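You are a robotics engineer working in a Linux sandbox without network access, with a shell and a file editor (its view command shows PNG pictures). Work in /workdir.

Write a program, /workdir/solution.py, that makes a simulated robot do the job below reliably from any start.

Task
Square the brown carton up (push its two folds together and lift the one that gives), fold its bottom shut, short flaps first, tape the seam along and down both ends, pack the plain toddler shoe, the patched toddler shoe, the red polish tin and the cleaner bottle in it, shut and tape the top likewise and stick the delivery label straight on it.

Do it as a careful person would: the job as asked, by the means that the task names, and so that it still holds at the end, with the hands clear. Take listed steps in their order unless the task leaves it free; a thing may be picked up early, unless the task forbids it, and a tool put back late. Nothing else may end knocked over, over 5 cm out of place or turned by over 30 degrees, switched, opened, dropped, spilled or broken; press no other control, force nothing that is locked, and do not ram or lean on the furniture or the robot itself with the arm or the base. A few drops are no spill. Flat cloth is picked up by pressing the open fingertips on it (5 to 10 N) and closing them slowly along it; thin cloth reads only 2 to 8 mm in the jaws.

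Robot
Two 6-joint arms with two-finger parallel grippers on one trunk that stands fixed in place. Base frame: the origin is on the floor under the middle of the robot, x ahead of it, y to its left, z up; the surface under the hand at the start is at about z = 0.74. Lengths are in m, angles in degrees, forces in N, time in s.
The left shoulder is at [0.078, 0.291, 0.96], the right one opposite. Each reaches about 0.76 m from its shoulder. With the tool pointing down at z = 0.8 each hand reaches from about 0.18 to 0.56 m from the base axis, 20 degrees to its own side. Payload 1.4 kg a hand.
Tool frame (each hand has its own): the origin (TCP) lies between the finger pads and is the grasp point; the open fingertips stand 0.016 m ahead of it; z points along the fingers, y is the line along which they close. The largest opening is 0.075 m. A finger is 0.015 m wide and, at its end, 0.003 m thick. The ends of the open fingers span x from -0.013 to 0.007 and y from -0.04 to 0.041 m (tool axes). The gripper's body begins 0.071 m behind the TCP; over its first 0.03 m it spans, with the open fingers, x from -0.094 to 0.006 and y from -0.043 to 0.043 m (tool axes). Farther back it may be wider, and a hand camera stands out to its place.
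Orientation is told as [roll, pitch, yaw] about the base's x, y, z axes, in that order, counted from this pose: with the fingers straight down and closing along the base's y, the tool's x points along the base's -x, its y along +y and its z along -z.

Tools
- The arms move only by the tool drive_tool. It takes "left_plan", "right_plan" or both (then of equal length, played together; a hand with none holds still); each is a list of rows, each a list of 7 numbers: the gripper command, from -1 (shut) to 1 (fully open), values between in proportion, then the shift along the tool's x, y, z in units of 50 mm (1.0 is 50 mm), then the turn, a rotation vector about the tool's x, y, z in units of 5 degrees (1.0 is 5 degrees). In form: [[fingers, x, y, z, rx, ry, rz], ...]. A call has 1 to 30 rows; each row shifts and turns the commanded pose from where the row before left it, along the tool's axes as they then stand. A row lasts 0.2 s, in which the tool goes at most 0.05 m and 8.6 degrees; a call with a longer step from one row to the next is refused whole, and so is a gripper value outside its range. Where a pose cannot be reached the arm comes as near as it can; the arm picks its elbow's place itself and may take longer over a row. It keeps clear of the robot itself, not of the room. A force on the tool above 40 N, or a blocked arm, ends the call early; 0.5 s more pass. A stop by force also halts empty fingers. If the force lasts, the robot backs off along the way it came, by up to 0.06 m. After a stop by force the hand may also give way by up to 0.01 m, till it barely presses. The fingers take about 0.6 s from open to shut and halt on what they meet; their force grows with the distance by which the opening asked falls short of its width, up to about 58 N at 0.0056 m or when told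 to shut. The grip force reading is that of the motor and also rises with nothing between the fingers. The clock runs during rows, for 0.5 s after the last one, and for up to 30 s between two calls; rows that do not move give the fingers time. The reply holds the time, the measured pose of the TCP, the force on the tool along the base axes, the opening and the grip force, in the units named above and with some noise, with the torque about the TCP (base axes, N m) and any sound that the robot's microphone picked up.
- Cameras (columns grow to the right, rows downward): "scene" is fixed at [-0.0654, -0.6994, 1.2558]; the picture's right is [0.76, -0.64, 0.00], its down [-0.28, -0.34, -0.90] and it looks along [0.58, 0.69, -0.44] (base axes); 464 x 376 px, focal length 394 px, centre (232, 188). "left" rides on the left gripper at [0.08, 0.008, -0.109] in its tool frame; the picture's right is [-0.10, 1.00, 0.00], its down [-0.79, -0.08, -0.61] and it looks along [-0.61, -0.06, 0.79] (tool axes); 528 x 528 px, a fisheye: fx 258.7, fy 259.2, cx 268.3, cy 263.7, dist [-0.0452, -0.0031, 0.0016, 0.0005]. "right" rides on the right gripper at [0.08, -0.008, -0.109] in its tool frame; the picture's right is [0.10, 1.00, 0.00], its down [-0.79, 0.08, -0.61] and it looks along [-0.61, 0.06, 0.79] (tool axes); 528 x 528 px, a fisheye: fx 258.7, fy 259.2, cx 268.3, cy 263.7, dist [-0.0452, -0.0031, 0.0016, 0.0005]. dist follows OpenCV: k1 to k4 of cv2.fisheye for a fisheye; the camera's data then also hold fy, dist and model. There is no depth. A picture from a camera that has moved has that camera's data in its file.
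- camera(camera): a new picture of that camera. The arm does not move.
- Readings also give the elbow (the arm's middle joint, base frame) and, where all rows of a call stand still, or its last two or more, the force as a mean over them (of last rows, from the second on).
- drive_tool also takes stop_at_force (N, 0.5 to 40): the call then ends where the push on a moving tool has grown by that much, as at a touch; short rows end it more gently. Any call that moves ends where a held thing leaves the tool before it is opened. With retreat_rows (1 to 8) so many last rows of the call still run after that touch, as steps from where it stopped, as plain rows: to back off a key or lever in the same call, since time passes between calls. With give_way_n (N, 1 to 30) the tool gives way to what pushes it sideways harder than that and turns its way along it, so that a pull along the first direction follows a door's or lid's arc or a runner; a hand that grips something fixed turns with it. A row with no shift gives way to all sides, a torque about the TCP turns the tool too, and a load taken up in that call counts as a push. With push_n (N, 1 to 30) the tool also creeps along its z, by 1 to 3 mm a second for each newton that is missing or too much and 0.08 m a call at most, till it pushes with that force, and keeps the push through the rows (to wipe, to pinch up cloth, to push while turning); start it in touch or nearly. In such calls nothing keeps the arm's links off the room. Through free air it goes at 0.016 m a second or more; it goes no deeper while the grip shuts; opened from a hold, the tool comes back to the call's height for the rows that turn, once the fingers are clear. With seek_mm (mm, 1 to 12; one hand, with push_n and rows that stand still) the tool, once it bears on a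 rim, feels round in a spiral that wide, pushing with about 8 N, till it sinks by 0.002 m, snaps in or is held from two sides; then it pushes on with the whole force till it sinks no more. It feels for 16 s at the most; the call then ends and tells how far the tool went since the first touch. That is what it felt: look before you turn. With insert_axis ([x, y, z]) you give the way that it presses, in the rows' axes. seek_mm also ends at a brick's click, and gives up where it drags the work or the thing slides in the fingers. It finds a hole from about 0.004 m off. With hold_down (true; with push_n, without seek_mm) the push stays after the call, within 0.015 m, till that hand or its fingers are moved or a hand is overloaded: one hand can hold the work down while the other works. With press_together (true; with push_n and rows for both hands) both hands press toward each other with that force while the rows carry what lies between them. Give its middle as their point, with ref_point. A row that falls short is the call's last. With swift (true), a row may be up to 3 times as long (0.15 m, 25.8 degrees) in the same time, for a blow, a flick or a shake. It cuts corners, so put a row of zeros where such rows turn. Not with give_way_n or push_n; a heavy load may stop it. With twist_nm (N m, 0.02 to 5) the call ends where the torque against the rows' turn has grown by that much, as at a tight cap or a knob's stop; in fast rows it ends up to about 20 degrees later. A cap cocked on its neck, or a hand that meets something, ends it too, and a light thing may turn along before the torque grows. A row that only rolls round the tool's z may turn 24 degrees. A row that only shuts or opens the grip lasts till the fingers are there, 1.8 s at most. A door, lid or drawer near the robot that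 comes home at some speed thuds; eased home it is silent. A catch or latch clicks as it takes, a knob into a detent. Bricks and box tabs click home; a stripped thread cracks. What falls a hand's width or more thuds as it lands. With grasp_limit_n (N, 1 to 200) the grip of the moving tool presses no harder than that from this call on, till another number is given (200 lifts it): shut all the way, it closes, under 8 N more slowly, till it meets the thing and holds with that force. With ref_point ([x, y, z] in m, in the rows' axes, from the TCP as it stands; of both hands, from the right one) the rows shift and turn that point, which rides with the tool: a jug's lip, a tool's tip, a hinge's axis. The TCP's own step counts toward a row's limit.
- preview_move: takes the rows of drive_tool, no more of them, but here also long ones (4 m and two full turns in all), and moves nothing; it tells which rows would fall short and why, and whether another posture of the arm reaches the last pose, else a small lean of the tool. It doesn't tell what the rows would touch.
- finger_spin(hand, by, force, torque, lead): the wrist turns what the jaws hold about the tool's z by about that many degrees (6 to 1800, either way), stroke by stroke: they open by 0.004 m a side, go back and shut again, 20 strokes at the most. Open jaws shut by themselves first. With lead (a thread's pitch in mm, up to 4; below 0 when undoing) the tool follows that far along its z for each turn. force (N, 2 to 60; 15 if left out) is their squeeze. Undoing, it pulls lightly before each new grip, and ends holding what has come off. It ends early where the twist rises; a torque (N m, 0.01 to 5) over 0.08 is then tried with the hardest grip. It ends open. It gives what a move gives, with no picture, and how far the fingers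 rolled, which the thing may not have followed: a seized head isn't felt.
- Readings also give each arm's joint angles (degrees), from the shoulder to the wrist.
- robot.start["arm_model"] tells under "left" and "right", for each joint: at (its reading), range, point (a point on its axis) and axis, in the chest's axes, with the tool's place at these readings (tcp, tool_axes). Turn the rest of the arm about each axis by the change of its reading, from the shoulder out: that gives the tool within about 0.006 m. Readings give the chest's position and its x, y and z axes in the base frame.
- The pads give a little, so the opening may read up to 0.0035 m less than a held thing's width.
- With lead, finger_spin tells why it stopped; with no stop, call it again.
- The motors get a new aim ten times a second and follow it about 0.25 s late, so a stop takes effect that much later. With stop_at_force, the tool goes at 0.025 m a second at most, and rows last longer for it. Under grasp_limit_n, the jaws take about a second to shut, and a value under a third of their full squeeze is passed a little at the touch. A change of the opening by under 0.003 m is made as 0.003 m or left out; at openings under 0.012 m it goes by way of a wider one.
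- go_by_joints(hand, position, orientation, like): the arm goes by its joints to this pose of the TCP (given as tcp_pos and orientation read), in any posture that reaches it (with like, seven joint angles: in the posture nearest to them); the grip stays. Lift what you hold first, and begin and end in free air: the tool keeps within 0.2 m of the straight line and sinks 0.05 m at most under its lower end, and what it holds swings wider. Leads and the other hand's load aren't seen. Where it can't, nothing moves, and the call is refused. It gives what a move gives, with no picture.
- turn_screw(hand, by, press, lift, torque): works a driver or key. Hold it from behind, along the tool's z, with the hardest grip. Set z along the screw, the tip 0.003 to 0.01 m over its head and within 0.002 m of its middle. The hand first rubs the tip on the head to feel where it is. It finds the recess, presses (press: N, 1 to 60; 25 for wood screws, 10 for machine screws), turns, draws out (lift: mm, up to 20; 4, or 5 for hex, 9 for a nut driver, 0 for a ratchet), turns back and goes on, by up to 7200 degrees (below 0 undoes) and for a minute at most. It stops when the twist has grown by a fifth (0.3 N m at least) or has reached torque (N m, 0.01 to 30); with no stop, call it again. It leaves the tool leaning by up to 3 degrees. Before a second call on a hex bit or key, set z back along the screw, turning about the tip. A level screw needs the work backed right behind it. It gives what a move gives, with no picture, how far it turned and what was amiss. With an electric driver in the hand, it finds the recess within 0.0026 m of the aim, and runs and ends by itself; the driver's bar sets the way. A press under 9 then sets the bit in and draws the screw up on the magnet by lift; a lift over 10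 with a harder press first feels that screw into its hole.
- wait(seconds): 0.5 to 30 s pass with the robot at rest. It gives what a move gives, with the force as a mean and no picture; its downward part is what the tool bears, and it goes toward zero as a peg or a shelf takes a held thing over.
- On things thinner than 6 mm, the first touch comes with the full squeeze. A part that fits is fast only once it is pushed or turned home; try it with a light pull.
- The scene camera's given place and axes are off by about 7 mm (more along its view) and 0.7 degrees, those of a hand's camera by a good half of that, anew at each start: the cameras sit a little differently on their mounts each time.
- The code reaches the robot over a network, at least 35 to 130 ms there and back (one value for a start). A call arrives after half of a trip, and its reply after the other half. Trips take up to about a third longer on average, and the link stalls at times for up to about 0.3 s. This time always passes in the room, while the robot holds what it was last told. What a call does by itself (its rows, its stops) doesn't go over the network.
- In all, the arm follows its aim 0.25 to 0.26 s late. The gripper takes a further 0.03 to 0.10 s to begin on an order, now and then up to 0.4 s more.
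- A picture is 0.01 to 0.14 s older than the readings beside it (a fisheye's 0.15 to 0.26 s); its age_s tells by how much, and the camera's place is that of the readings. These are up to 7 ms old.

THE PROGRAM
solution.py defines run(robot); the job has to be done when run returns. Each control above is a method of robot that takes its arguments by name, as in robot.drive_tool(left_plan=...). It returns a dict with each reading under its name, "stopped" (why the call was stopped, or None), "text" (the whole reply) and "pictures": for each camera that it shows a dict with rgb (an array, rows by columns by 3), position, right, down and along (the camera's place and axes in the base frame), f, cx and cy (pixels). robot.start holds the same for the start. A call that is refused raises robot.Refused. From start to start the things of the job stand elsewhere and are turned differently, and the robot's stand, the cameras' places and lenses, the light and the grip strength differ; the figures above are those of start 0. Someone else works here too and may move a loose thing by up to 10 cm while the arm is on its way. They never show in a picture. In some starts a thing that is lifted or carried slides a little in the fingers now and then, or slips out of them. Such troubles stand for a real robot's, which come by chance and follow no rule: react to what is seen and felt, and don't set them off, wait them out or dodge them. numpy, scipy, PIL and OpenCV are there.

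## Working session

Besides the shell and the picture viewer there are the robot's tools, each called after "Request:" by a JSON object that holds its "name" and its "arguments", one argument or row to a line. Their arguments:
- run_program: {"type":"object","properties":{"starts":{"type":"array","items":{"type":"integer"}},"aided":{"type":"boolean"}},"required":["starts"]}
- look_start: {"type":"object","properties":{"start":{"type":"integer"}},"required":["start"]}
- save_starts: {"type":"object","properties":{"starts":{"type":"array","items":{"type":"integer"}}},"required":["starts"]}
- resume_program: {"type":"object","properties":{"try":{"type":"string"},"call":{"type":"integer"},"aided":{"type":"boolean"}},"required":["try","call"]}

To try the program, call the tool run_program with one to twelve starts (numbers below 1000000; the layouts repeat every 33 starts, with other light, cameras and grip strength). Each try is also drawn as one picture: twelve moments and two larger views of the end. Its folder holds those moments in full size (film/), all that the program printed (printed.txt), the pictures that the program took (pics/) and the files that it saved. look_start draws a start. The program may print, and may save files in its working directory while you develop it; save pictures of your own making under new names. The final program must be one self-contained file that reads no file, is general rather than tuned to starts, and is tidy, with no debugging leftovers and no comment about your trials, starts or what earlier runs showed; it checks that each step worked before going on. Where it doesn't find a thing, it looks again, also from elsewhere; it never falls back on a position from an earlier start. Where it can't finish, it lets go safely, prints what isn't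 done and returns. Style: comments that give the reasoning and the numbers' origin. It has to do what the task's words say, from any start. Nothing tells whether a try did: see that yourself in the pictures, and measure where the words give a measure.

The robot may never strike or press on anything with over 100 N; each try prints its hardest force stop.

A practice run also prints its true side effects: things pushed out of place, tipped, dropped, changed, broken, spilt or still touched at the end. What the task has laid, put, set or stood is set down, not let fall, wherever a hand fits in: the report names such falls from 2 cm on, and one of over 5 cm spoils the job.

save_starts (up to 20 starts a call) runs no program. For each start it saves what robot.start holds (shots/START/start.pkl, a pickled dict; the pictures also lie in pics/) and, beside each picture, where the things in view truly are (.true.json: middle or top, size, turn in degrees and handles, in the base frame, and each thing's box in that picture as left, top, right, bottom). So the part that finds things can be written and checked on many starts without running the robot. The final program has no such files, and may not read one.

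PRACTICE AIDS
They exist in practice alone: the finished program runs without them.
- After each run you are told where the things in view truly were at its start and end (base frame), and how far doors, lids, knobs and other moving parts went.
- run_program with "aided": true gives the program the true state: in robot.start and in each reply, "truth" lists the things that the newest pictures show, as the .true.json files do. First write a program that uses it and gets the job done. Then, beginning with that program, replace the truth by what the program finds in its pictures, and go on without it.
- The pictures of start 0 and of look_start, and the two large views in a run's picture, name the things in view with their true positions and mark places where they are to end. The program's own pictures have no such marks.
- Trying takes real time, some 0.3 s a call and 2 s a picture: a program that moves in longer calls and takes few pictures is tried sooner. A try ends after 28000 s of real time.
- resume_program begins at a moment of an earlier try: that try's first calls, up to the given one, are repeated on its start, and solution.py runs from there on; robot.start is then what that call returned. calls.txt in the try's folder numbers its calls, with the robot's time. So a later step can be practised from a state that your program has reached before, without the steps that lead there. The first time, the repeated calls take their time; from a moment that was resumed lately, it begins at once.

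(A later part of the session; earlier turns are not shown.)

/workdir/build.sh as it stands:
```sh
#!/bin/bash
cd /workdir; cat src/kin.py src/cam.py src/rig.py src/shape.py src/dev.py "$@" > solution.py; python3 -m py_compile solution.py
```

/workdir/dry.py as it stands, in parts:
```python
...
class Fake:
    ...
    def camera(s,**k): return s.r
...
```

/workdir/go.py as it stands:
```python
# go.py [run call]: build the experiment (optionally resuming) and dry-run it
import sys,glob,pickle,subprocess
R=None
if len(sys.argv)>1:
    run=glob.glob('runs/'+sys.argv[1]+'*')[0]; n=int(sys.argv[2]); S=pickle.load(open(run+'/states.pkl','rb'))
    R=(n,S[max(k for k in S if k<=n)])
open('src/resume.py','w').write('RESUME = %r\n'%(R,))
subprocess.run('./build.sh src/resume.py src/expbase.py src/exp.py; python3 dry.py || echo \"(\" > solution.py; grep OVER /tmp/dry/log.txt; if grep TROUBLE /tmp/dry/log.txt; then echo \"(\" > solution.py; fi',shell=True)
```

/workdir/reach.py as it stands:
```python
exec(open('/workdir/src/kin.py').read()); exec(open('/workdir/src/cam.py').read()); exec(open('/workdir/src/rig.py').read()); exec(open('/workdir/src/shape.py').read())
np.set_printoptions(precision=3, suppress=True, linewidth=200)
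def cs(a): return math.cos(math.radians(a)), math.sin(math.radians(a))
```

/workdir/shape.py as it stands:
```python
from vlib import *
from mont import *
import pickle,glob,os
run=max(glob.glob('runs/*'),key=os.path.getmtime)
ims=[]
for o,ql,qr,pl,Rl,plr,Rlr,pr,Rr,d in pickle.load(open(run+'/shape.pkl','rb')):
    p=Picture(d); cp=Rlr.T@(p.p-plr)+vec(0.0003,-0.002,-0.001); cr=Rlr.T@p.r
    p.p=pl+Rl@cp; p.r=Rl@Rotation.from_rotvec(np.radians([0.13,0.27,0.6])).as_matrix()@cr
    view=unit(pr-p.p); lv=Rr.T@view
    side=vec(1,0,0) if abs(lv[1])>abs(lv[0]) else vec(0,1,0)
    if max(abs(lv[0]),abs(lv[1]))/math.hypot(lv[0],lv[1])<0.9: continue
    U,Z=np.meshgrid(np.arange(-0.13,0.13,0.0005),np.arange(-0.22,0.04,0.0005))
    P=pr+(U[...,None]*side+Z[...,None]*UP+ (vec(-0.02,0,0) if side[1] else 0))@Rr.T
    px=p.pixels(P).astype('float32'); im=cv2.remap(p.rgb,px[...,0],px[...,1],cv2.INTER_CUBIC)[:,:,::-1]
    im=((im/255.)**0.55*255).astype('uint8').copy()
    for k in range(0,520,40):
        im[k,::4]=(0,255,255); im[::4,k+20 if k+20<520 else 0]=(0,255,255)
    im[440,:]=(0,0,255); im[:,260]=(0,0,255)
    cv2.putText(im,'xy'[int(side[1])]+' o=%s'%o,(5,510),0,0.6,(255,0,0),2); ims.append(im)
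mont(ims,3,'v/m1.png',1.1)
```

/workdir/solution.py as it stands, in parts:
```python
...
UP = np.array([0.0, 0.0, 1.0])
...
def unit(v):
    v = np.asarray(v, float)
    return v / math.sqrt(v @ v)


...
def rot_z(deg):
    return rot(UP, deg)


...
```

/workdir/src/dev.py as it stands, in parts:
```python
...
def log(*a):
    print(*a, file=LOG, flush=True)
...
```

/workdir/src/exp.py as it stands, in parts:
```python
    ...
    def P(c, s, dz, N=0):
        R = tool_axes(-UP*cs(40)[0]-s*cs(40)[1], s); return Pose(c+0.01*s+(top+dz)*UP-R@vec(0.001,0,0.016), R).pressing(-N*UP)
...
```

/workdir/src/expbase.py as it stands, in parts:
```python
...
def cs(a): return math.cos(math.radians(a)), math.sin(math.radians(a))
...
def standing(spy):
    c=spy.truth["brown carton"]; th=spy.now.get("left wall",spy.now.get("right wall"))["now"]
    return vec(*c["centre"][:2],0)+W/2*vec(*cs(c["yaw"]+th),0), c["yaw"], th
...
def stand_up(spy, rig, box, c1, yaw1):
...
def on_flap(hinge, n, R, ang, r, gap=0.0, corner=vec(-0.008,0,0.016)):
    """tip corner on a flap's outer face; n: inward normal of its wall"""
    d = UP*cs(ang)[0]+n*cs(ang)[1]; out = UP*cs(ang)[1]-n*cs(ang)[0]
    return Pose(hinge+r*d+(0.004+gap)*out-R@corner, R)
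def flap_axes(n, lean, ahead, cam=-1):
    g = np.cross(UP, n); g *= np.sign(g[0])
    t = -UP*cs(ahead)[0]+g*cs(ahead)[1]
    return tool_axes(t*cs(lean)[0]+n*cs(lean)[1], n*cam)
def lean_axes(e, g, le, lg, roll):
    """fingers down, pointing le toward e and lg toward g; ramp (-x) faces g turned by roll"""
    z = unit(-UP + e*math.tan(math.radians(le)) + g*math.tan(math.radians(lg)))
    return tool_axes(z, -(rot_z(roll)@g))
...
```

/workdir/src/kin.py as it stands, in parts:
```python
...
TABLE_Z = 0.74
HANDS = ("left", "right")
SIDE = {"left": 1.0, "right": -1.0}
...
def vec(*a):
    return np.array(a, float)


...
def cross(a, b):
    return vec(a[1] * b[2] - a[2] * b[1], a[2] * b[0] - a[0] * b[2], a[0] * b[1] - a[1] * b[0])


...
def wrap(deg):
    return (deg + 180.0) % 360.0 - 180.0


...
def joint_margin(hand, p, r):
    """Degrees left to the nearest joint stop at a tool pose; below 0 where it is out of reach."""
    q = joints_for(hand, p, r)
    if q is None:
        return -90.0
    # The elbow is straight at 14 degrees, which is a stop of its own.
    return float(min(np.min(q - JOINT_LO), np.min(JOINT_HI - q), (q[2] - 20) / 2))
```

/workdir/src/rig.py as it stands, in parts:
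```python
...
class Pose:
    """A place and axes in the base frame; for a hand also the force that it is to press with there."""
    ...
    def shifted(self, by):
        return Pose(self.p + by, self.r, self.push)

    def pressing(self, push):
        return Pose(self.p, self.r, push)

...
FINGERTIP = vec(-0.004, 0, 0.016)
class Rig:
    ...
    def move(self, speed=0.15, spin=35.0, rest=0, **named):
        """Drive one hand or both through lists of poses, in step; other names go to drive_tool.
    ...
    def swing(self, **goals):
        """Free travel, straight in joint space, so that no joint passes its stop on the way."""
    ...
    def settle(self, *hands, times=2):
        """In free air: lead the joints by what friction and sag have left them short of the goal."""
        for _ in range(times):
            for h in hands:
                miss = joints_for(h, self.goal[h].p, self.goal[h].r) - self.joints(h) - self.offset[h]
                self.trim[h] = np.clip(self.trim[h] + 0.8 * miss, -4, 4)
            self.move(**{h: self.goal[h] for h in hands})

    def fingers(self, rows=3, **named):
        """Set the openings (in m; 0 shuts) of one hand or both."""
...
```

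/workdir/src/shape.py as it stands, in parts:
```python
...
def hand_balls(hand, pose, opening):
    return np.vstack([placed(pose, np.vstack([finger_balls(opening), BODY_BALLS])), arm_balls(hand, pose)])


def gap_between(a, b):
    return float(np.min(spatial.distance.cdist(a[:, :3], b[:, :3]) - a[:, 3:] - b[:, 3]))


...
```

View /workdir/v/m1.png

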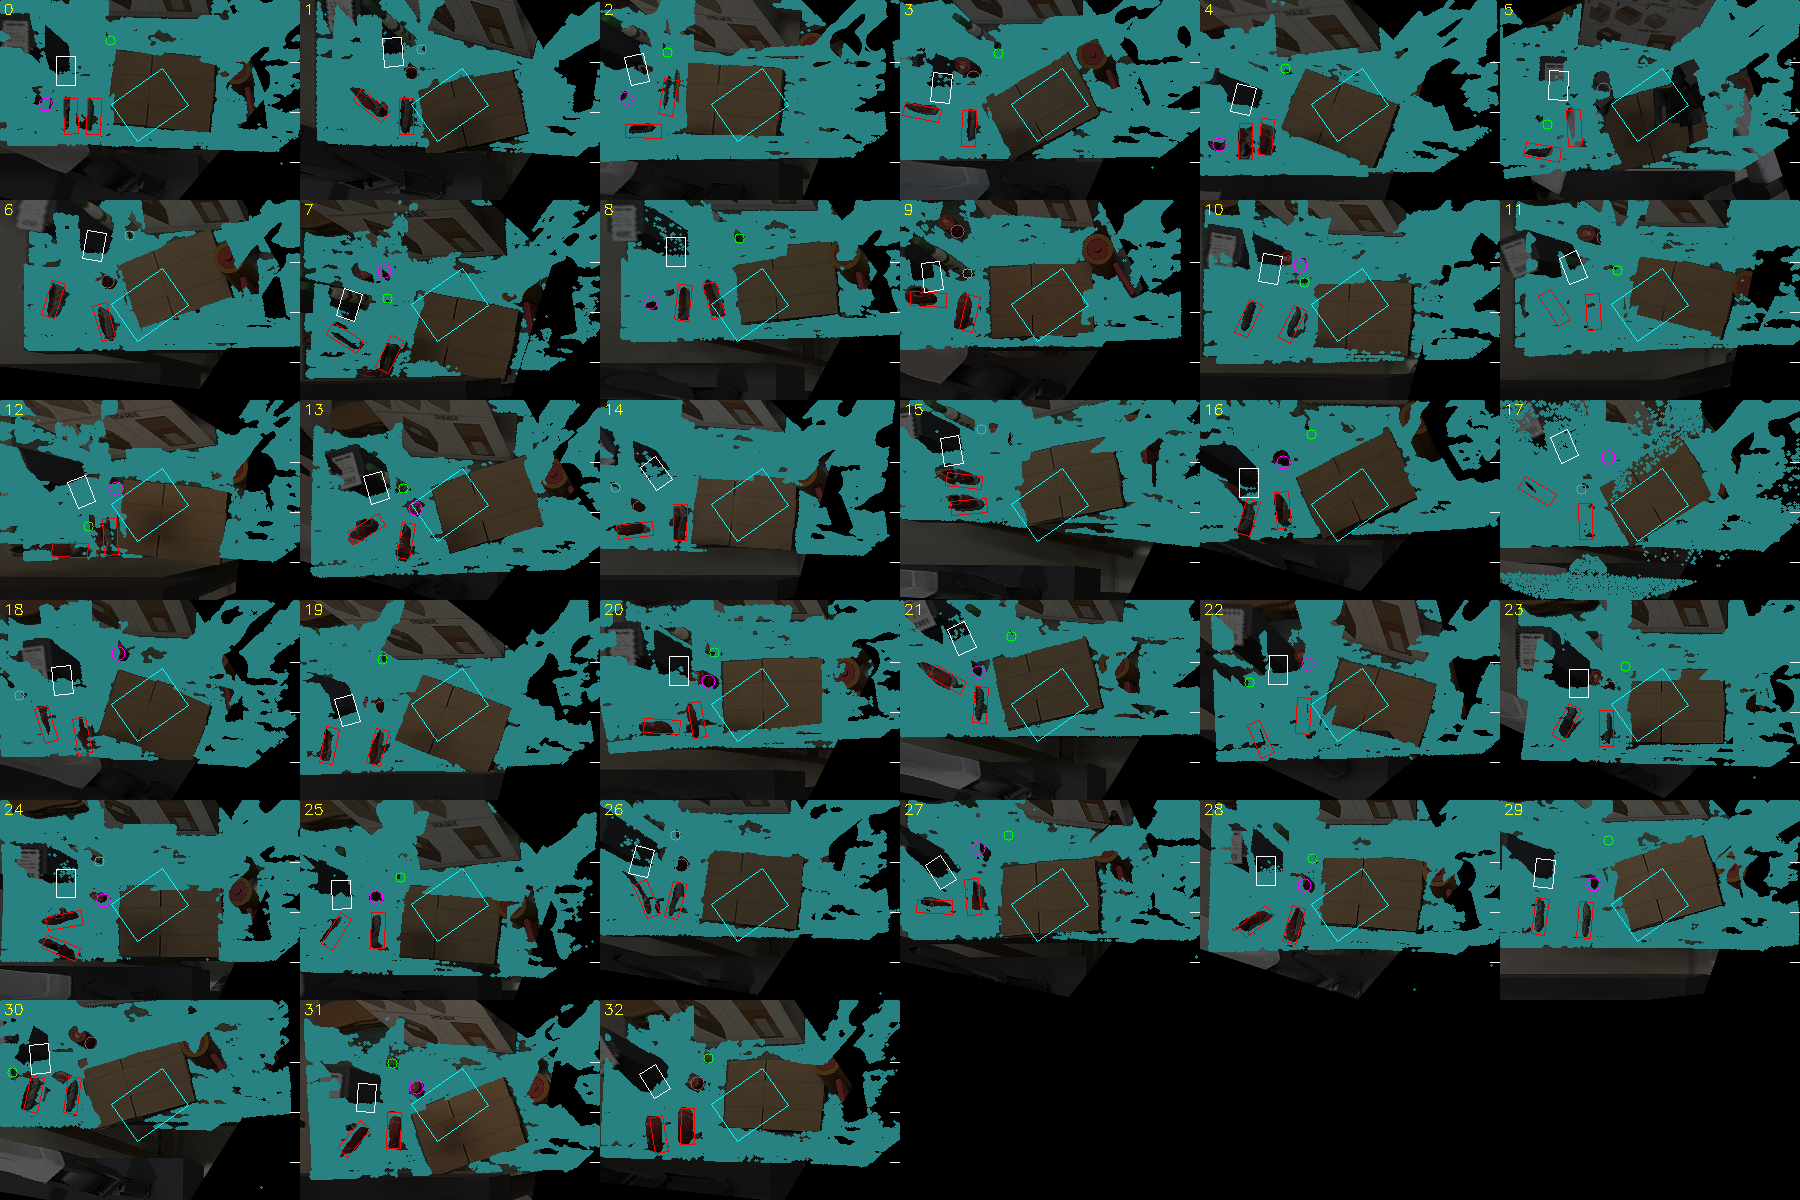

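```bash
cd /workdir
for r in 023 024 025 026 029 033 034 036 038 039; do echo "#### $r"; sed -n '/^def exp/,$p' runs/${r}_start0/solution.py; done
```

```text
#### 023
def exp(spy, rig):
    mid, e, f = carton_frame(spy)
    A, B, C = mid-0.12*e, mid+0.12*e, mid+0.29*e
    rig.fingers(left=0, right=0)
    rig.swing(left=poke(A-0.012*e+0.06*UP, e, 35), right=poke(C+0.02*e+0.06*UP, -e, 0))
    rig.move(speed=0.06, left=poke(A-0.012*e+0.012*UP, e, 35), right=poke(C+0.02*e+0.012*UP, -e, 0)); rig.settle("left", "right")
    touch(rig, "left", -UP, 0.025); zl = rig.pose("left").at(FINGERTIP)[2]-0.0017-0.74
    touch(rig, "right", -UP, 0.025); zr = rig.pose("right").at(FINGERTIP)[2]-0.74
    rig.move(speed=0.02, left=[poke(A-0.012*e+(zl+0.002)*UP, e, 35), poke(A+0.0*e+(zl+0.002)*UP, e, 35), poke(A+0.0*e+(zl+0.0005)*UP, e, 35)], right=poke(C+0.02*e+(zr+0.004)*UP, -e, 0), rest=2)
    spy.camera(camera="scene")
    def R(th, N, extra=0):
        c = B + 0.17*(e*cs(th)[0]+UP*cs(th)[1]); d = unit(c-A); lean = math.degrees(math.asin(d[2]))
        z = -UP*cs(lean)[0] + e*cs(lean)[1]
        return poke(c + (0.008+extra)*d + z*min(0.012, 0.002+th*0.001) + zr*UP, -e, -lean).pressing(-N*d)
    for th, N in ((2, 0), (2, 5), (8, 5), (14, 5), (14, 8), (14, 11), (14, 14), (20, 14), (25, 10), (35, 7), (50, 6), (70, 5), (90, 5)):
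        rig.move(speed=0.04, right=R(th, N), rest=2); log("   ", th, N, spy.now.get("brown carton",{}).get("tilt"))
    spy.camera(camera="scene")
    spy.wait(seconds=30)
    spy.camera(camera="scene")
    for th, N in ((80, 3), (60, 2), (40, 1), (20, 0), (10, 0)):
        rig.move(speed=0.06, right=R(th, N), rest=2)
    spy.camera(camera="scene")
#### 024
def exp(spy, rig):
    mid = vec(0.475,-0.123,0.74); e = vec(*cs(-94),0)
    A, B, C = mid-0.12*e, mid+0.12*e, mid+0.29*e
    def R(th, N, extra=0):
        c = B + 0.17*(e*cs(th)[0]+UP*cs(th)[1]); d = unit(c-A); lean = math.degrees(math.asin(d[2]))*0.7
        z = -UP*cs(lean)[0] + e*cs(lean)[1]
        return poke(c + (0.008+extra)*d + z*0.012, -e, -lean, 15).pressing(-N*d)
    for hold in (0, 30, 90):
        for th, N in ((70, 4), (80, 4), (90, 4)):
            rig.move(speed=0.06, right=R(th, N), rest=2)
        for k in range(hold//30): spy.wait(seconds=30)
        rig.move(speed=0.06, right=[R(th, N) for th, N in ((80, 3), (60, 2), (40, 1), (20, 0), (15, 0))]+[R(15,0,0.02)], rest=4)
        spy.wait(seconds=10); log("released after", hold)
        rig.move(speed=0.06, right=[R(30,0,0.02), R(40, 2), R(55, 3)])
#### 025
def exp(spy, rig):
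    mid = vec(0.475,-0.123,0.74); e = vec(*cs(-94),0)
    A, B, C = mid-0.12*e, mid+0.12*e, mid+0.29*e
    def R(th, N, extra=0):
        c = B + 0.17*(e*cs(th)[0]+UP*cs(th)[1]); d = unit(c-A); lean = math.degrees(math.asin(d[2]))*0.7
        z = -UP*cs(lean)[0] + e*cs(lean)[1]
        return poke(c + (0.008+extra)*d + z*0.012, -e, -lean, 15).pressing(-N*d)
    th_now = lambda: spy.truth["left wall"]["now"]
    for hold, top in ((0, 90), (60, 90), (0, 110)):
        rig.move(speed=0.06, right=R(top, 4), rest=2)
        for k in range(hold//30): spy.wait(seconds=30)
        for x in (0.01, 0.025, 0.05): rig.move(speed=0.03, right=R(top, 0, x), rest=2)
        spy.wait(seconds=10); log("released after", hold, top)
        t = th_now()
        spy.verbose = False
        rig.move(speed=0.1, right=[R(a, 0, 0.05) for a in np.linspace(top, t, 5)]+[R(t, 0, 0)])
        spy.verbose = True
        rig.move(speed=0.05, right=[R(t, 6, -0.004)]+[R(a, 6, -0.004) for a in np.linspace(t, 80, 5)[1:]])
#### 026
def exp(spy, rig):
    mid = vec(0.470,-0.125,0.74); e = vec(*cs(-96),0)
    def R(th, N, extra=0):
        A, B = mid-0.12*e, mid+0.12*e
        c = B + 0.17*(e*cs(th)[0]+UP*cs(th)[1]); d = unit(c-A); lean = math.degrees(math.asin(d[2]))*0.7
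        z = -UP*cs(lean)[0] + e*cs(lean)[1]
        return poke(c + (0.008+extra)*d + z*0.012, -e, -lean, 18).pressing(-N*d)
    by = vec(-0.04,-0.07,0); mid = mid+by
    rig.move(speed=0.05, left=[rig.goal["left"].shifted(0.002*UP), rig.goal["left"].shifted(by+0.002*UP)], right=[rig.goal["right"], R(82, 3)], rest=2)
    rig.move(speed=0.04, right=R(95, 2), rest=2)
    spy.camera(camera="scene")
    rig.move(speed=0.08, left=[rig.goal["left"].shifted(-0.03*e+0.03*UP), rig.goal["left"].shifted(-0.12*e+0.16*UP)])
    for th in (105, 120, 135, 150):
        rig.move(speed=0.04, right=R(th, 1.5), rest=2)
    spy.camera(camera="scene")
    rig.move(speed=0.05, right=[R(th, 0) for th in (140, 125, 110, 95)]+[R(90,0,0.01)], rest=2)
    rig.move(speed=0.03, right=R(90,0,0.04), rest=2)
    spy.camera(camera="scene")
#### 029
def exp(spy, rig):
    box = Pose((0.432,-0.181,0.829), rot_z(-7))
    rig.move(right=rig.goal["right"].shifted(vec(0,-0.03,0.03)))
    stand_up(spy, rig, box, (0.37,-0.17), 15)
    spy.camera(camera="scene"); spy.camera(camera="right")
#### 033
def exp(spy, rig):
    c, yaw, th = standing(spy); A,B,C,D,e,g = corners(c,yaw,th); z = 0.933*UP
    n = {"left": -np.cross(UP,g), "right": np.cross(UP,g)}
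    H = {"left": A+0.098*g+z, "right": B+0.098*g+z}
    lean = lambda a: np.interp(a, [0,15,30,60,90,135], [0,3,13,27,30,24])
    def F(h, a, up=0):
        R = flap_axes(n[h], lean(a), 24); gap = np.interp(a, [0,15,30], [0.012,0.007,0.0])
        return on_flap(H[h], n[h], R, a, 0.064, gap).shifted(up*UP)
    rig.fingers(left=0, right=0)
    rig.move(right=rig.goal["right"].shifted(vec(-0.03,-0.17,0.01)), left=rig.goal["left"].shifted(vec(-0.05,0.03,0.1)))
    rig.swing(**{h: F(h, 0).shifted(-0.03*n[h]) for h in HANDS}); rig.settle(*HANDS, times=1)
    for a in (0,10,20,30,45,60,75,90,105,120,135,150):
        rig.move(speed=0.03, rest=2, **{h: F(h, a) for h in HANDS}); log("   a", a)
        if a in (20, 60, 135): spy.camera(camera="scene")
    for a in (135,120,105,90,75):
        rig.move(speed=0.03, rest=2, **{h: F(h, a) for h in HANDS}); log("   a", a)
    spy.camera(camera="scene")
#### 034
def exp(spy, rig):
    rig.move(speed=0.04, rest=3, **{h: rig.goal[h].shifted(vec(0,0.01*SIDE[h],0.03)) for h in HANDS})
    rig.move(speed=0.06, rest=3, **{h: rig.goal[h].shifted(vec(-0.02,0.04*SIDE[h],0.04)) for h in HANDS})
    spy.camera(camera="right"); spy.wait(seconds=20); spy.camera(camera="left")
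#### 036
def exp(spy, rig):
    c = vec(0.408,-0.165,0.933); g = vec(*cs(13.7),0); e = np.cross(g,UP)
    n = {"left": e, "right": -e}
    H = {h: c-0.12*n[h]+0.004*g for h in HANDS}
    lean = lambda a: np.interp(a, [90,120,135,150,165], [30,27,22,14,5])
    def F(h, a, N=0):
        R = flap_axes(n[h], lean(a), 17); out = UP*cs(a)[1]-n[h]*cs(a)[0]
        return on_flap(H[h], n[h], R, a, 0.058, 0, vec(np.interp(a,[100,125],[-0.008,0.001]),0,0.016)).pressing(-N*out)
    for a in (120,135,150,165):
        b = {h: hand_balls(h, F(h,a), 0) for h in HANDS}
        log(a, gap_between(*b.values()), [round(gap_to_block(b[h], Pose(H[h]-0.05*UP, np.column_stack([n[h],np.cross(UP,n[h]),UP])), vec(.002,.09,.054)),4) for h in HANDS],
            [round(gap_to_block(b[h], Pose(c+s*0.085*g, np.column_stack([e,g,UP])), vec(.12,.002,.09)),4) for h in HANDS for s in (-1,1)])
    rig.move(**{h: F(h, 70) for h in HANDS})
    for a, N in ((90,1),(120,4),(135,6),(145,7),(155,7.5),(165,8)):
        rig.move(speed=0.03, rest=2, **{h: F(h, a, N) for h in HANDS}); log("   a", a)
    spy.wait(seconds=4); spy.camera(camera="scene")
    rig.move(speed=0.04, rest=2, **{h: [F(h, a, N) for a, N in ((150,6),(135,4),(120,2),(90,0),(70,0))] for h in HANDS})
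    rig.move(speed=0.06, rest=3, **{h: rig.goal[h].shifted(vec(-0.02,0.05*SIDE[h],0.06)) for h in HANDS})
    spy.camera(camera="scene")
#### 038
def exp(spy, rig):
    c = vec(0.406,-0.160,0.937); e = vec(*cs(-75),0); g = np.cross(UP,e)
    P = {"left": (41,-3,-3,20), "right": (-19,12,4,0)}
    def F(h, a, out=0):
        n = -g*SIDE[h]; le,lg0,lg1,roll = P[h]
        R = lean_axes(e,n,le,np.interp(a,[0,90],[lg0,lg1]),roll)
        return on_flap(c-n*0.085-e*SIDE[h]*0.015,n,R,a,0.07,np.interp(a,[0,30],[0.01,0])+out)
    rig.move(**{h: rig.goal[h].shifted(vec(-0.02,0.03*SIDE[h],0.025)) for h in HANDS})
    rig.swing(left=F('left',0,0.015).shifted(-0.14*e+0.035*UP), right=F('right',0,0.02).shifted(0.045*UP))
    rig.move(speed=0.08, **{h: F(h, 0, 0.012) for h in HANDS}); rig.settle(*HANDS, times=1)
    for a in (0,15,30,45,60,75,90,100):
        rig.move(speed=0.03, rest=2, **{h: F(h, a) for h in HANDS}); log("   a", a)
        if a in (30, 60, 100): spy.camera(camera="scene")
    for a in (90,75,60,45,30):
        rig.move(speed=0.04, rest=2, **{h: F(h, a) for h in HANDS}); log("   a", a)
    spy.camera(camera="scene")
#### 039
def exp(spy, rig):
    rig.move(right=rig.goal["right"].shifted(vec(-0.03,-0.16,0.03)), left=rig.goal["left"].shifted(vec(-0.04,0.1,0.04)))
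    G = Pose((0.38, -0.574, 0.769), rot_z(10)); g = gun_grip(0, 0.0, w=0.002)
    rig.fingers(right=0.06, left=0.056)
    rig.swing(right=(G @ g).shifted(0.2 * UP)); rig.move(right=(G @ g).shifted(0.06 * UP)); rig.move(speed=0.08, right=G @ g); rig.fingers(right=0)
    G2 = Pose((0.385, -0.61, 0.769), rot_z(35))
    rig.move(speed=0.08, right=[(G @ g).shifted(0.025 * UP), (G2 @ g).shifted(0.025 * UP), (G2 @ g).shifted(0.001 * UP)])
    rig.fingers(right=0.06); rig.move(right=(G2 @ g).shifted(0.1 * UP))
    spy.camera(camera="right"); spy.camera(camera="scene"); log(spy.now.get("red tape gun"))
    t = spy.truth["red tape gun"]; G2 = Pose(t["handles"][0], rot_z(t["yaw"])) if abs(t["yaw"]-35)<12 else G2; g = gun_grip(1, 0.035, w=0.0)
    rig.swing(right=(G2 @ g).shifted(0.1 * UP)); rig.move(speed=0.08, right=(G2 @ g).shifted(0.03*UP)); rig.settle("right", times=1)
    rig.move(speed=0.08, right=G2 @ g); rig.fingers(right=0)
    rig.load["right"] = (4.5, g.local([0.11, 0.015, 0])); rig.point["right"] = g.local(ROLLER)
    spy.camera(camera="right")
    rig.move(speed=0.1, right=(G2 @ g).shifted(0.13 * UP))
    c = vec(0.407, -0.159, 0); s = vec(*cs(107), 0); top = 0.939
    rig.swing(right=gun_pose(c, s, -0.20, top-0.05, 100) @ g); rig.settle("right", times=1)
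    spy.camera(camera="scene"); spy.camera(camera="right"); log(spy.now.get("red tape gun"), (rig.pose("right") @ g.inverse()).at([0.0935, 0.017, 0]), (rig.pose("right") @ g.inverse()).p)
    R = tool_axes(-UP*cs(40)[0]-s*cs(40)[1], s)
    T = lambda dz, N=0: Pose(c+0.085*s+(top+dz)*UP-R@vec(0.001,0,0.016), R).pressing(-N*UP)
    rig.swing(left=T(0.075)); rig.settle("left", times=1)
    rig.move(speed=0.04, rest=2, left=[T(0.05), T(0.02, 8)])
    rig.move(speed=0.03, rest=2, left=T(0.0, 12))
    rig.move(speed=0.03, rest=2, left=T(0.0, 18))
    spy.camera(camera="scene"); spy.camera(camera="left")
```

```bash
cd /workdir; cat > o4.py <<'EOF'
exec(open('reach.py').read()); exec(open('src/expbase.py').read())
def mg(h,P): return joint_margin(h,P.p,P.r)
def short(h,c,hd,zh,a,ahead,yaw=0):
    s=vec(*cs(hd),0); n=-s*SIDE[h]; g=cross(s,UP)
    lean=np.interp(a,[0,15,30,60,90,120,135,150],[0,3,13,27,30,27,22,14]); gap=np.interp(a,[0,15,30],[0.012,0.007,0.0])
    R=flap_axes(n,lean,ahead)
    return on_flap(vec(*c,zh)-0.12*n+0.008*g,n,R,a,np.interp(a,[90,120],[.064,.058]),gap,vec(np.interp(a,[100,125],[-0.008,0.001]),0,0.016))
for zh in (.933,.856):
  for c in ((.40,-.15),(.42,-.18),(.45,-.18),(.42,-.12)):
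    for hd in (105,115,125):
        out=''
        for h in HANDS:
            out+=' | '+h[0]
            for ah in (0,10,17,24,32):
                out+=' %d:%d/%d'%(ah,min(mg(h,short(h,c,hd,zh,a,ah)) for a in (0,15,30,60)),min(mg(h,short(h,c,hd,zh,a,ah)) for a in (90,120,150)))
        print(zh,c,hd,out)
EOF
python3 o4.py
```

```text
0.933 (0.4, -0.15) 105  | l 0:-90/16 10:-90/21 17:-90/25 24:0/27 32:8/30 | r 0:-1/9 10:13/16 17:16/16 24:15/15 32:15/15
0.933 (0.4, -0.15) 115  | l 0:-90/18 10:-90/21 17:-90/23 24:-90/24 32:-6/26 | r 0:-6/1 10:5/5 17:4/4 24:3/2 32:2/2
0.933 (0.4, -0.15) 125  | l 0:-90/19 10:-90/20 17:-90/20 24:-90/20 32:-90/20 | r 0:-14/-6 10:-4/-5 17:-6/-7 24:-8/-9 32:-10/-11
0.933 (0.42, -0.18) 105  | l 0:-90/-90 10:-90/10 17:-90/15 24:-90/19 32:-90/23 | r 0:-4/4 10:10/11 17:10/10 24:9/9 32:9/8
0.933 (0.42, -0.18) 115  | l 0:-90/3 10:-90/10 17:-90/13 24:-90/15 32:-90/17 | r 0:-11/-4 10:0/0 17:-1/-1 24:-2/-3 32:-3/-4
0.933 (0.42, -0.18) 125  | l 0:-90/6 10:-90/7 17:-90/8 24:-90/8 32:-90/7 | r 0:-21/-13 10:-9/-10 17:-12/-13 24:-14/-15 32:-16/-18
0.933 (0.45, -0.18) 105  | l 0:-90/-90 10:-90/-90 17:-90/8 24:-90/14 32:-90/19 | r 0:-11/0 10:7/10 17:10/10 24:9/9 32:9/9
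0.933 (0.45, -0.18) 115  | l 0:-90/-90 10:-90/-90 17:-90/5 24:-90/9 32:-90/13 | r 0:-23/-11 10:-1/0 17:-1/-1 24:-2/-3 32:-3/-4
0.933 (0.45, -0.18) 125  | l 0:-90/-90 10:-90/-90 17:-90/-90 24:-90/-90 32:-90/-90 | r 0:-90/-90 10:-12/-10 17:-12/-13 24:-14/-15 32:-16/-17
0.933 (0.42, -0.12) 105  | l 0:-90/18 10:-90/24 17:-2/27 24:6/30 32:14/33 | r 0:-4/8 10:11/21 17:21/21 24:21/21 32:21/21
0.933 (0.42, -0.12) 115  | l 0:-90/20 10:-90/24 17:-11/26 24:-2/28 32:2/30 | r 0:-10/0 10:7/10 17:9/9 24:8/8 32:8/8
0.933 (0.42, -0.12) 125  | l 0:-90/22 10:-90/23 17:-90/24 24:-90/24 32:-90/25 | r 0:-20/-10 10:-1/-1 17:-2/-2 24:-3/-4 32:-4/-5
0.856 (0.4, -0.15) 105  | l 0:-4/22 10:9/27 17:16/30 24:21/32 32:24/34 | r 0:16/17 10:16/16 17:16/16 24:15/15 32:15/15
0.856 (0.4, -0.15) 115  | l 0:0/24 10:7/27 17:10/28 24:13/29 32:15/30 | r 0:7/7 10:5/5 17:4/4 24:3/2 32:2/2
0.856 (0.4, -0.15) 125  | l 0:2/25 10:3/26 17:3/26 24:3/25 32:1/25 | r 0:-1/-2 10:-4/-5 17:-6/-7 24:-8/-9 32:-10/-11
0.856 (0.42, -0.18) 105  | l 0:-90/11 10:-90/18 17:1/22 24:10/25 32:15/27 | r 0:12/12 10:11/11 17:10/10 24:9/9 32:9/8
0.856 (0.42, -0.18) 115  | l 0:-90/14 10:-90/18 17:-90/20 24:-3/21 32:5/23 | r 0:2/2 10:0/0 17:-1/-1 24:-2/-3 32:-3/-4
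0.856 (0.42, -0.18) 125  | l 0:-90/16 10:-90/16 17:-90/16 24:-90/16 32:-90/15 | r 0:-6/-6 10:-9/-10 17:-12/-13 24:-14/-15 32:-16/-18
0.856 (0.45, -0.18) 105  | l 0:-90/-90 10:-90/12 17:-90/17 24:-90/21 32:10/24 | r 0:9/12 10:11/10 17:10/10 24:9/9 32:9/9
0.856 (0.45, -0.18) 115  | l 0:-90/5 10:-90/12 17:-90/15 24:-90/17 32:-90/19 | r 0:0/2 10:0/0 17:-1/-1 24:-2/-3 32:-3/-4
0.856 (0.45, -0.18) 125  | l 0:-90/8 10:-90/10 17:-90/11 24:-90/11 32:-90/11 | r 0:-8/-7 10:-9/-10 17:-12/-13 24:-14/-15 32:-16/-17
0.856 (0.42, -0.12) 105  | l 0:0/24 10:12/29 17:19/32 24:24/35 32:28/37 | r 0:14/22 10:21/21 17:21/21 24:21/21 32:21/21
0.856 (0.42, -0.12) 115  | l 0:3/26 10:10/29 17:14/31 24:18/32 32:21/34 | r 0:9/11 10:10/10 17:9/9 24:8/8 32:8/8
0.856 (0.42, -0.12) 125  | l 0:5/27 10:7/29 17:8/29 24:9/29 32:9/29 | r 0:1/1 10:0/-1 17:-2/-2 24:-3/-4 32:-4/-5
```

```bash
cd /workdir; cat > o4.py <<'EOF'
exec(open('reach.py').read()); exec(open('src/expbase.py').read())
def mg(h,P): return joint_margin(h,P.p,P.r)
def short(h,c,hd,zh,a,skew):
    s=vec(*cs(hd),0); n=-s*SIDE[h]; g=cross(s,UP)
    lean=np.interp(a,[0,15,30,60,90,120,135,150],[12,14,18,27,30,27,22,14]); gap=np.interp(a,[0,15,30],[0.012,0.007,0.0])
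    ahead=np.interp(a,[0,30,60,90,150],[40,40,33,24,18])
    R=flap_axes(n,lean,ahead)@rot_z(skew)
    return on_flap(vec(*c,zh)-0.12*n+0.008*g,n,R,a,np.interp(a,[90,120],[.064,.058]),gap,vec(np.interp(a,[100,125],[-0.008,0.001]),0,0.016))
for zh in (.933,):
  for c in ((.40,-.15),(.40,-.20),(.43,-.15),(.43,-.20),(.46,-.15),(.46,-.20)):
    for hd in (95,105,115,125):
        out=''
        for h in HANDS:
            out+=' | '+h[0]
            for sk in ((0,) if h=='left' else (0,15,-15)):
                out+=' %d:'%sk+'/'.join('%d'%mg(h,short(h,c,hd,zh,a,sk)) for a in (0,30,60,90,150))
        print(zh,c,hd,out)
EOF
python3 o4.py
```

```text
0.933 (0.4, -0.15) 95  | l 0:34/33/34/33/26 | r 0:24/29/28/28/33 15:39/43/43/43/48 -15:9/13/13/13/18
0.933 (0.4, -0.15) 105  | l 0:31/30/32/32/25 | r 0:13/17/15/15/22 15:28/32/30/30/37 -15:-2/1/0/0/6
0.933 (0.4, -0.15) 115  | l 0:24/24/29/31/23 | r 0:2/5/2/2/11 15:17/20/18/18/26 -15:-13/-10/-13/-12/-4
0.933 (0.4, -0.15) 125  | l 0:7/15/24/28/20 | r 0:-8/-6/-10/-9/0 15:7/8/5/6/16 -15:-24/-22/-26/-25/-15
0.933 (0.4, -0.2) 95  | l 0:27/25/26/25/15 | r 0:14/19/17/17/24 15:29/34/32/33/39 -15:-1/3/2/2/9
0.933 (0.4, -0.2) 105  | l 0:23/20/24/24/14 | r 0:3/7/4/4/13 15:19/22/19/20/28 -15:-12/-8/-11/-10/-2
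0.933 (0.4, -0.2) 115  | l 0:13/12/19/22/10 | r 0:-7/-5/-8/-7/2 15:8/10/6/7/18 -15:-23/-21/-25/-23/-13
0.933 (0.4, -0.2) 125  | l 0:-90/-90/11/17/1 | r 0:-18/-17/-21/-19/-8 15:-2/-1/-5/-3/7 -15:-34/-34/-38/-36/-24
0.933 (0.43, -0.15) 95  | l 0:32/30/31/29/22 | r 0:24/28/27/28/32 15:39/43/42/43/44 -15:9/13/12/13/17
0.933 (0.43, -0.15) 105  | l 0:29/27/30/29/21 | r 0:13/17/15/15/21 15:28/32/30/30/36 -15:-1/1/0/0/6
0.933 (0.43, -0.15) 115  | l 0:24/22/27/28/19 | r 0:2/5/2/2/10 15:18/20/17/18/25 -15:-12/-10/-13/-13/-5
0.933 (0.43, -0.15) 125  | l 0:8/13/22/25/16 | r 0:-7/-6/-10/-9/0 15:7/8/4/5/15 -15:-23/-22/-26/-25/-16
0.933 (0.43, -0.2) 95  | l 0:25/22/23/21/9 | r 0:15/19/18/18/24 15:30/34/33/33/39 -15:0/4/2/2/9
0.933 (0.43, -0.2) 105  | l 0:20/17/21/21/7 | r 0:4/7/5/5/13 15:20/23/20/20/28 -15:-10/-7/-10/-10/-2
0.933 (0.43, -0.2) 115  | l 0:12/8/16/18/0 | r 0:-5/-4/-7/-7/2 15:9/11/7/8/18 -15:-21/-20/-24/-23/-13
0.933 (0.43, -0.2) 125  | l 0:-90/-90/6/13/-90 | r 0:-16/-16/-21/-19/-8 15:0/0/-5/-3/7 -15:-32/-32/-37/-35/-24
0.933 (0.46, -0.15) 95  | l 0:29/27/28/25/16 | r 0:24/28/27/27/32 15:39/42/42/40/40 -15:9/12/12/12/16
0.933 (0.46, -0.15) 105  | l 0:27/25/26/26/16 | r 0:13/17/15/15/20 15:28/32/30/30/35 -15:-1/1/0/0/5
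0.933 (0.46, -0.15) 115  | l 0:22/19/24/24/14 | r 0:3/5/2/2/10 15:18/20/17/17/25 -15:-12/-10/-13/-13/-5
0.933 (0.46, -0.15) 125  | l 0:9/9/18/22/10 | r 0:-7/-6/-10/-10/0 15:8/9/4/5/14 -15:-23/-22/-26/-26/-16
0.933 (0.46, -0.2) 95  | l 0:21/18/19/16/-90 | r 0:16/20/18/18/24 15:31/35/33/33/39 -15:1/4/3/3/8
0.933 (0.46, -0.2) 105  | l 0:17/13/17/16/-90 | r 0:5/8/5/5/13 15:21/23/21/21/28 -15:-9/-6/-9/-9/-2
0.933 (0.46, -0.2) 115  | l 0:7/-1/12/14/-90 | r 0:-4/-3/-7/-6/2 15:10/12/8/8/18 -15:-20/-19/-23/-22/-13
0.933 (0.46, -0.2) 125  | l 0:-90/-90/-90/8/-90 | r 0:-15/-15/-20/-18/-8 15:0/0/-4/-3/7 -15:-31/-31/-36/-35/-24
```

```bash
cd /workdir; cat > src/stages.py <<'EOF'


def level(c, hd):
    return Pose((c[0], c[1], TABLE_Z), rot_z(hd))


def tipped(p, r, corner=FINGERTIP):
    return Pose(p - r @ corner, r)


def margin(hand, poses):
    return min(joint_margin(hand, p.p, p.r) for p in poses)


RAMP_END, EDGE_END = vec(-0.008, 0, 0.016), vec(0.001, 0, 0.016)


def fold_short(spy, rig, box, hinge_z, deep=150):
    s, g = box.r[:, 0], -box.r[:, 1]
    n = {h: -SIDE[h] * s for h in HANDS}
    hinge = {h: box.at((0.12 * SIDE[h], -0.008, hinge_z)) for h in HANDS}

    def at(h, a, skew, push=0.0):
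        lean = np.interp(a, [0, 15, 30, 60, 90, 120, 135, 150, 165], [12, 14, 18, 27, 30, 27, 23, 17, 8])
        r = flap_axes(n[h], lean, np.interp(a, [0, 30, 60, 90, 150], [40, 40, 33, 24, 18])) @ rot_z(skew)
        corner = RAMP_END + (EDGE_END - RAMP_END) * np.interp(a, [100, 125], [0, 1])
        pose = on_flap(hinge[h], n[h], r, a, np.interp(a, [90, 120], [0.064, 0.058]), np.interp(a, [0, 15, 30], [0.010, 0.006, 0]), corner)
        return pose.pressing(push * (n[h] * cs(a)[0] - UP * cs(a)[1]))

    def angle(h):
        d = rig.pose(h).at(EDGE_END) - hinge[h]
        return math.degrees(math.atan2(d @ n[h], d[2])) + 4
    skew = {h: max((0, 10, 20, 30, -10), key=lambda k: min(12, margin(h, [at(h, a, k) for a in (0, 60, 90, 150)]))) for h in HANDS}
    log("skew", skew)
    rig.fingers(left=0, right=0)
    rig.swing(**{h: at(h, 0, skew[h]).shifted(-0.03 * n[h] + 0.01 * UP) for h in HANDS})
    rig.settle(*HANDS, times=1)
    for part in (((0, 0), (15, 0), (30, 1)), ((45, 2), (60, 3), (75, 3), (90, 3)), ((105, 3), (120, 3), (135, 3)), ((deep - 5, 3),)):
        rig.move(speed=0.03, rest=2, **{h: [at(h, a, skew[h], push) for a, push in part] for h in HANDS})
        log("   angles", [round(angle(h)) for h in HANDS])
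    aim = {h: deep - 5 for h in HANDS}
    for _ in range(3):
        short = deep - np.mean([angle(h) for h in HANDS])
        if short < 1.5: break
        aim = {h: aim[h] + min(short, 6) for h in HANDS}
        rig.move(speed=0.03, rest=2, **{h: at(h, aim[h], skew[h], 3) for h in HANDS})
        log("   angles", [round(angle(h)) for h in HANDS])
    rig.move(speed=0.06, **{h: [at(h, a, skew[h]) for a in (135, 120, 105, 90, 70)] + [at(h, 60, skew[h]).shifted(0.05 * UP - 0.03 * n[h])] for h in HANDS})


def fold_long(spy, rig, box, hinge_z):
    e, g = -box.r[:, 0], -box.r[:, 1]
    c = box.at((0, 0, hinge_z))
    P = {"left": (41, -3, -3, 20), "right": (-19, 12, 4, 0)}

    def F(h, a, out=0):
        n = -g * SIDE[h]; le, lg0, lg1, roll = P[h]
        R = lean_axes(e, n, le, np.interp(a, [0, 90], [lg0, lg1]), roll)
        return on_flap(c - n * 0.085 - e * SIDE[h] * 0.015, n, R, a, 0.07, np.interp(a, [0, 30], [0.01, 0]) + out)
    log("long margins", {h: [round(margin(h, [F(h, a)])) for a in (0, 45, 90)] for h in HANDS}, round(gap_between(*[hand_balls(h, F(h, 95), 0) for h in HANDS]), 3))
    rig.swing(left=F('left', 0, 0.015).shifted(-0.14 * e + 0.035 * UP), right=F('right', 0, 0.02).shifted(0.045 * UP))
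    rig.move(speed=0.08, **{h: F(h, 0, 0.012) for h in HANDS}); rig.settle(*HANDS, times=1)
    for part in ((0, 15, 30), (45, 60, 75, 90, 100)):
        rig.move(speed=0.03, rest=2, **{h: [F(h, a) for a in part] for h in HANDS})
    rig.move(speed=0.06, **{h: [F(h, a) for a in (90, 75, 60, 45, 30)] for h in HANDS})
    rig.move(right=rig.goal["right"].shifted(vec(-0.03, -0.16, 0.03)), left=rig.goal["left"].shifted(vec(-0.04, 0.1, 0.04)))


def true_box(spy):
    if "Fake" in type(spy.robot).__name__: return level((0.42, -0.17), 118)
    spy.camera(camera="scene")
    c, yaw, th = standing(spy)
    hd = wrap(yaw + 180)
    if "back wall" in spy.now and "brown carton" in spy.now: c = (vec(*spy.now["back wall"]["centre"]) + vec(*spy.now["brown carton"]["centre"])) / 2
    log("box", np.round(c[:2], 3), hd, th)
    return level(c, hd)
EOF
sed -i 's#src/expbase.py src/exp.py#src/expbase.py src/stages.py src/exp.py#' go.py
cat > src/exp.py <<'EOF'
def exp(spy, rig):
    box = Pose((0.432,-0.181,0.829), rot_z(-7))
    rig.move(right=rig.goal["right"].shifted(vec(0,-0.03,0.03)))
    stand_up(spy, rig, box, (0.39,-0.19), 28)
    rig.move(right=rig.goal["right"].shifted(vec(-0.03,-0.17,0.01)), left=rig.goal["left"].shifted(vec(-0.05,0.03,0.1)))
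    fold_short(spy, rig, true_box(spy), 0.193)
    fold_long(spy, rig, true_box(spy), 0.197)
    true_box(spy)
EOF
python3 go.py 026 59; grep -v '^#' /tmp/dry/log.txt
```

```text
dry ok 34
OVER 5.0
TROUBLE the right hand cannot reach [ 0.348 -0.351  1.038] [-15.5699  19.1761  69.3775  95.865   68.8004 -41.9939]
skew {'left': 0, 'right': 20}
   angles [27, 28]
   angles [99, 97]
   angles [148, 141]
   angles [159, 152]
long margins {'left': [18, 24, 30], 'right': [7, 4, 8]} 0.027
TROUBLE the right hand cannot reach [ 0.348 -0.351  1.038] [-15.5699  19.1761  69.3775  95.865   68.8004 -41.9939]
OVER 5.0
```

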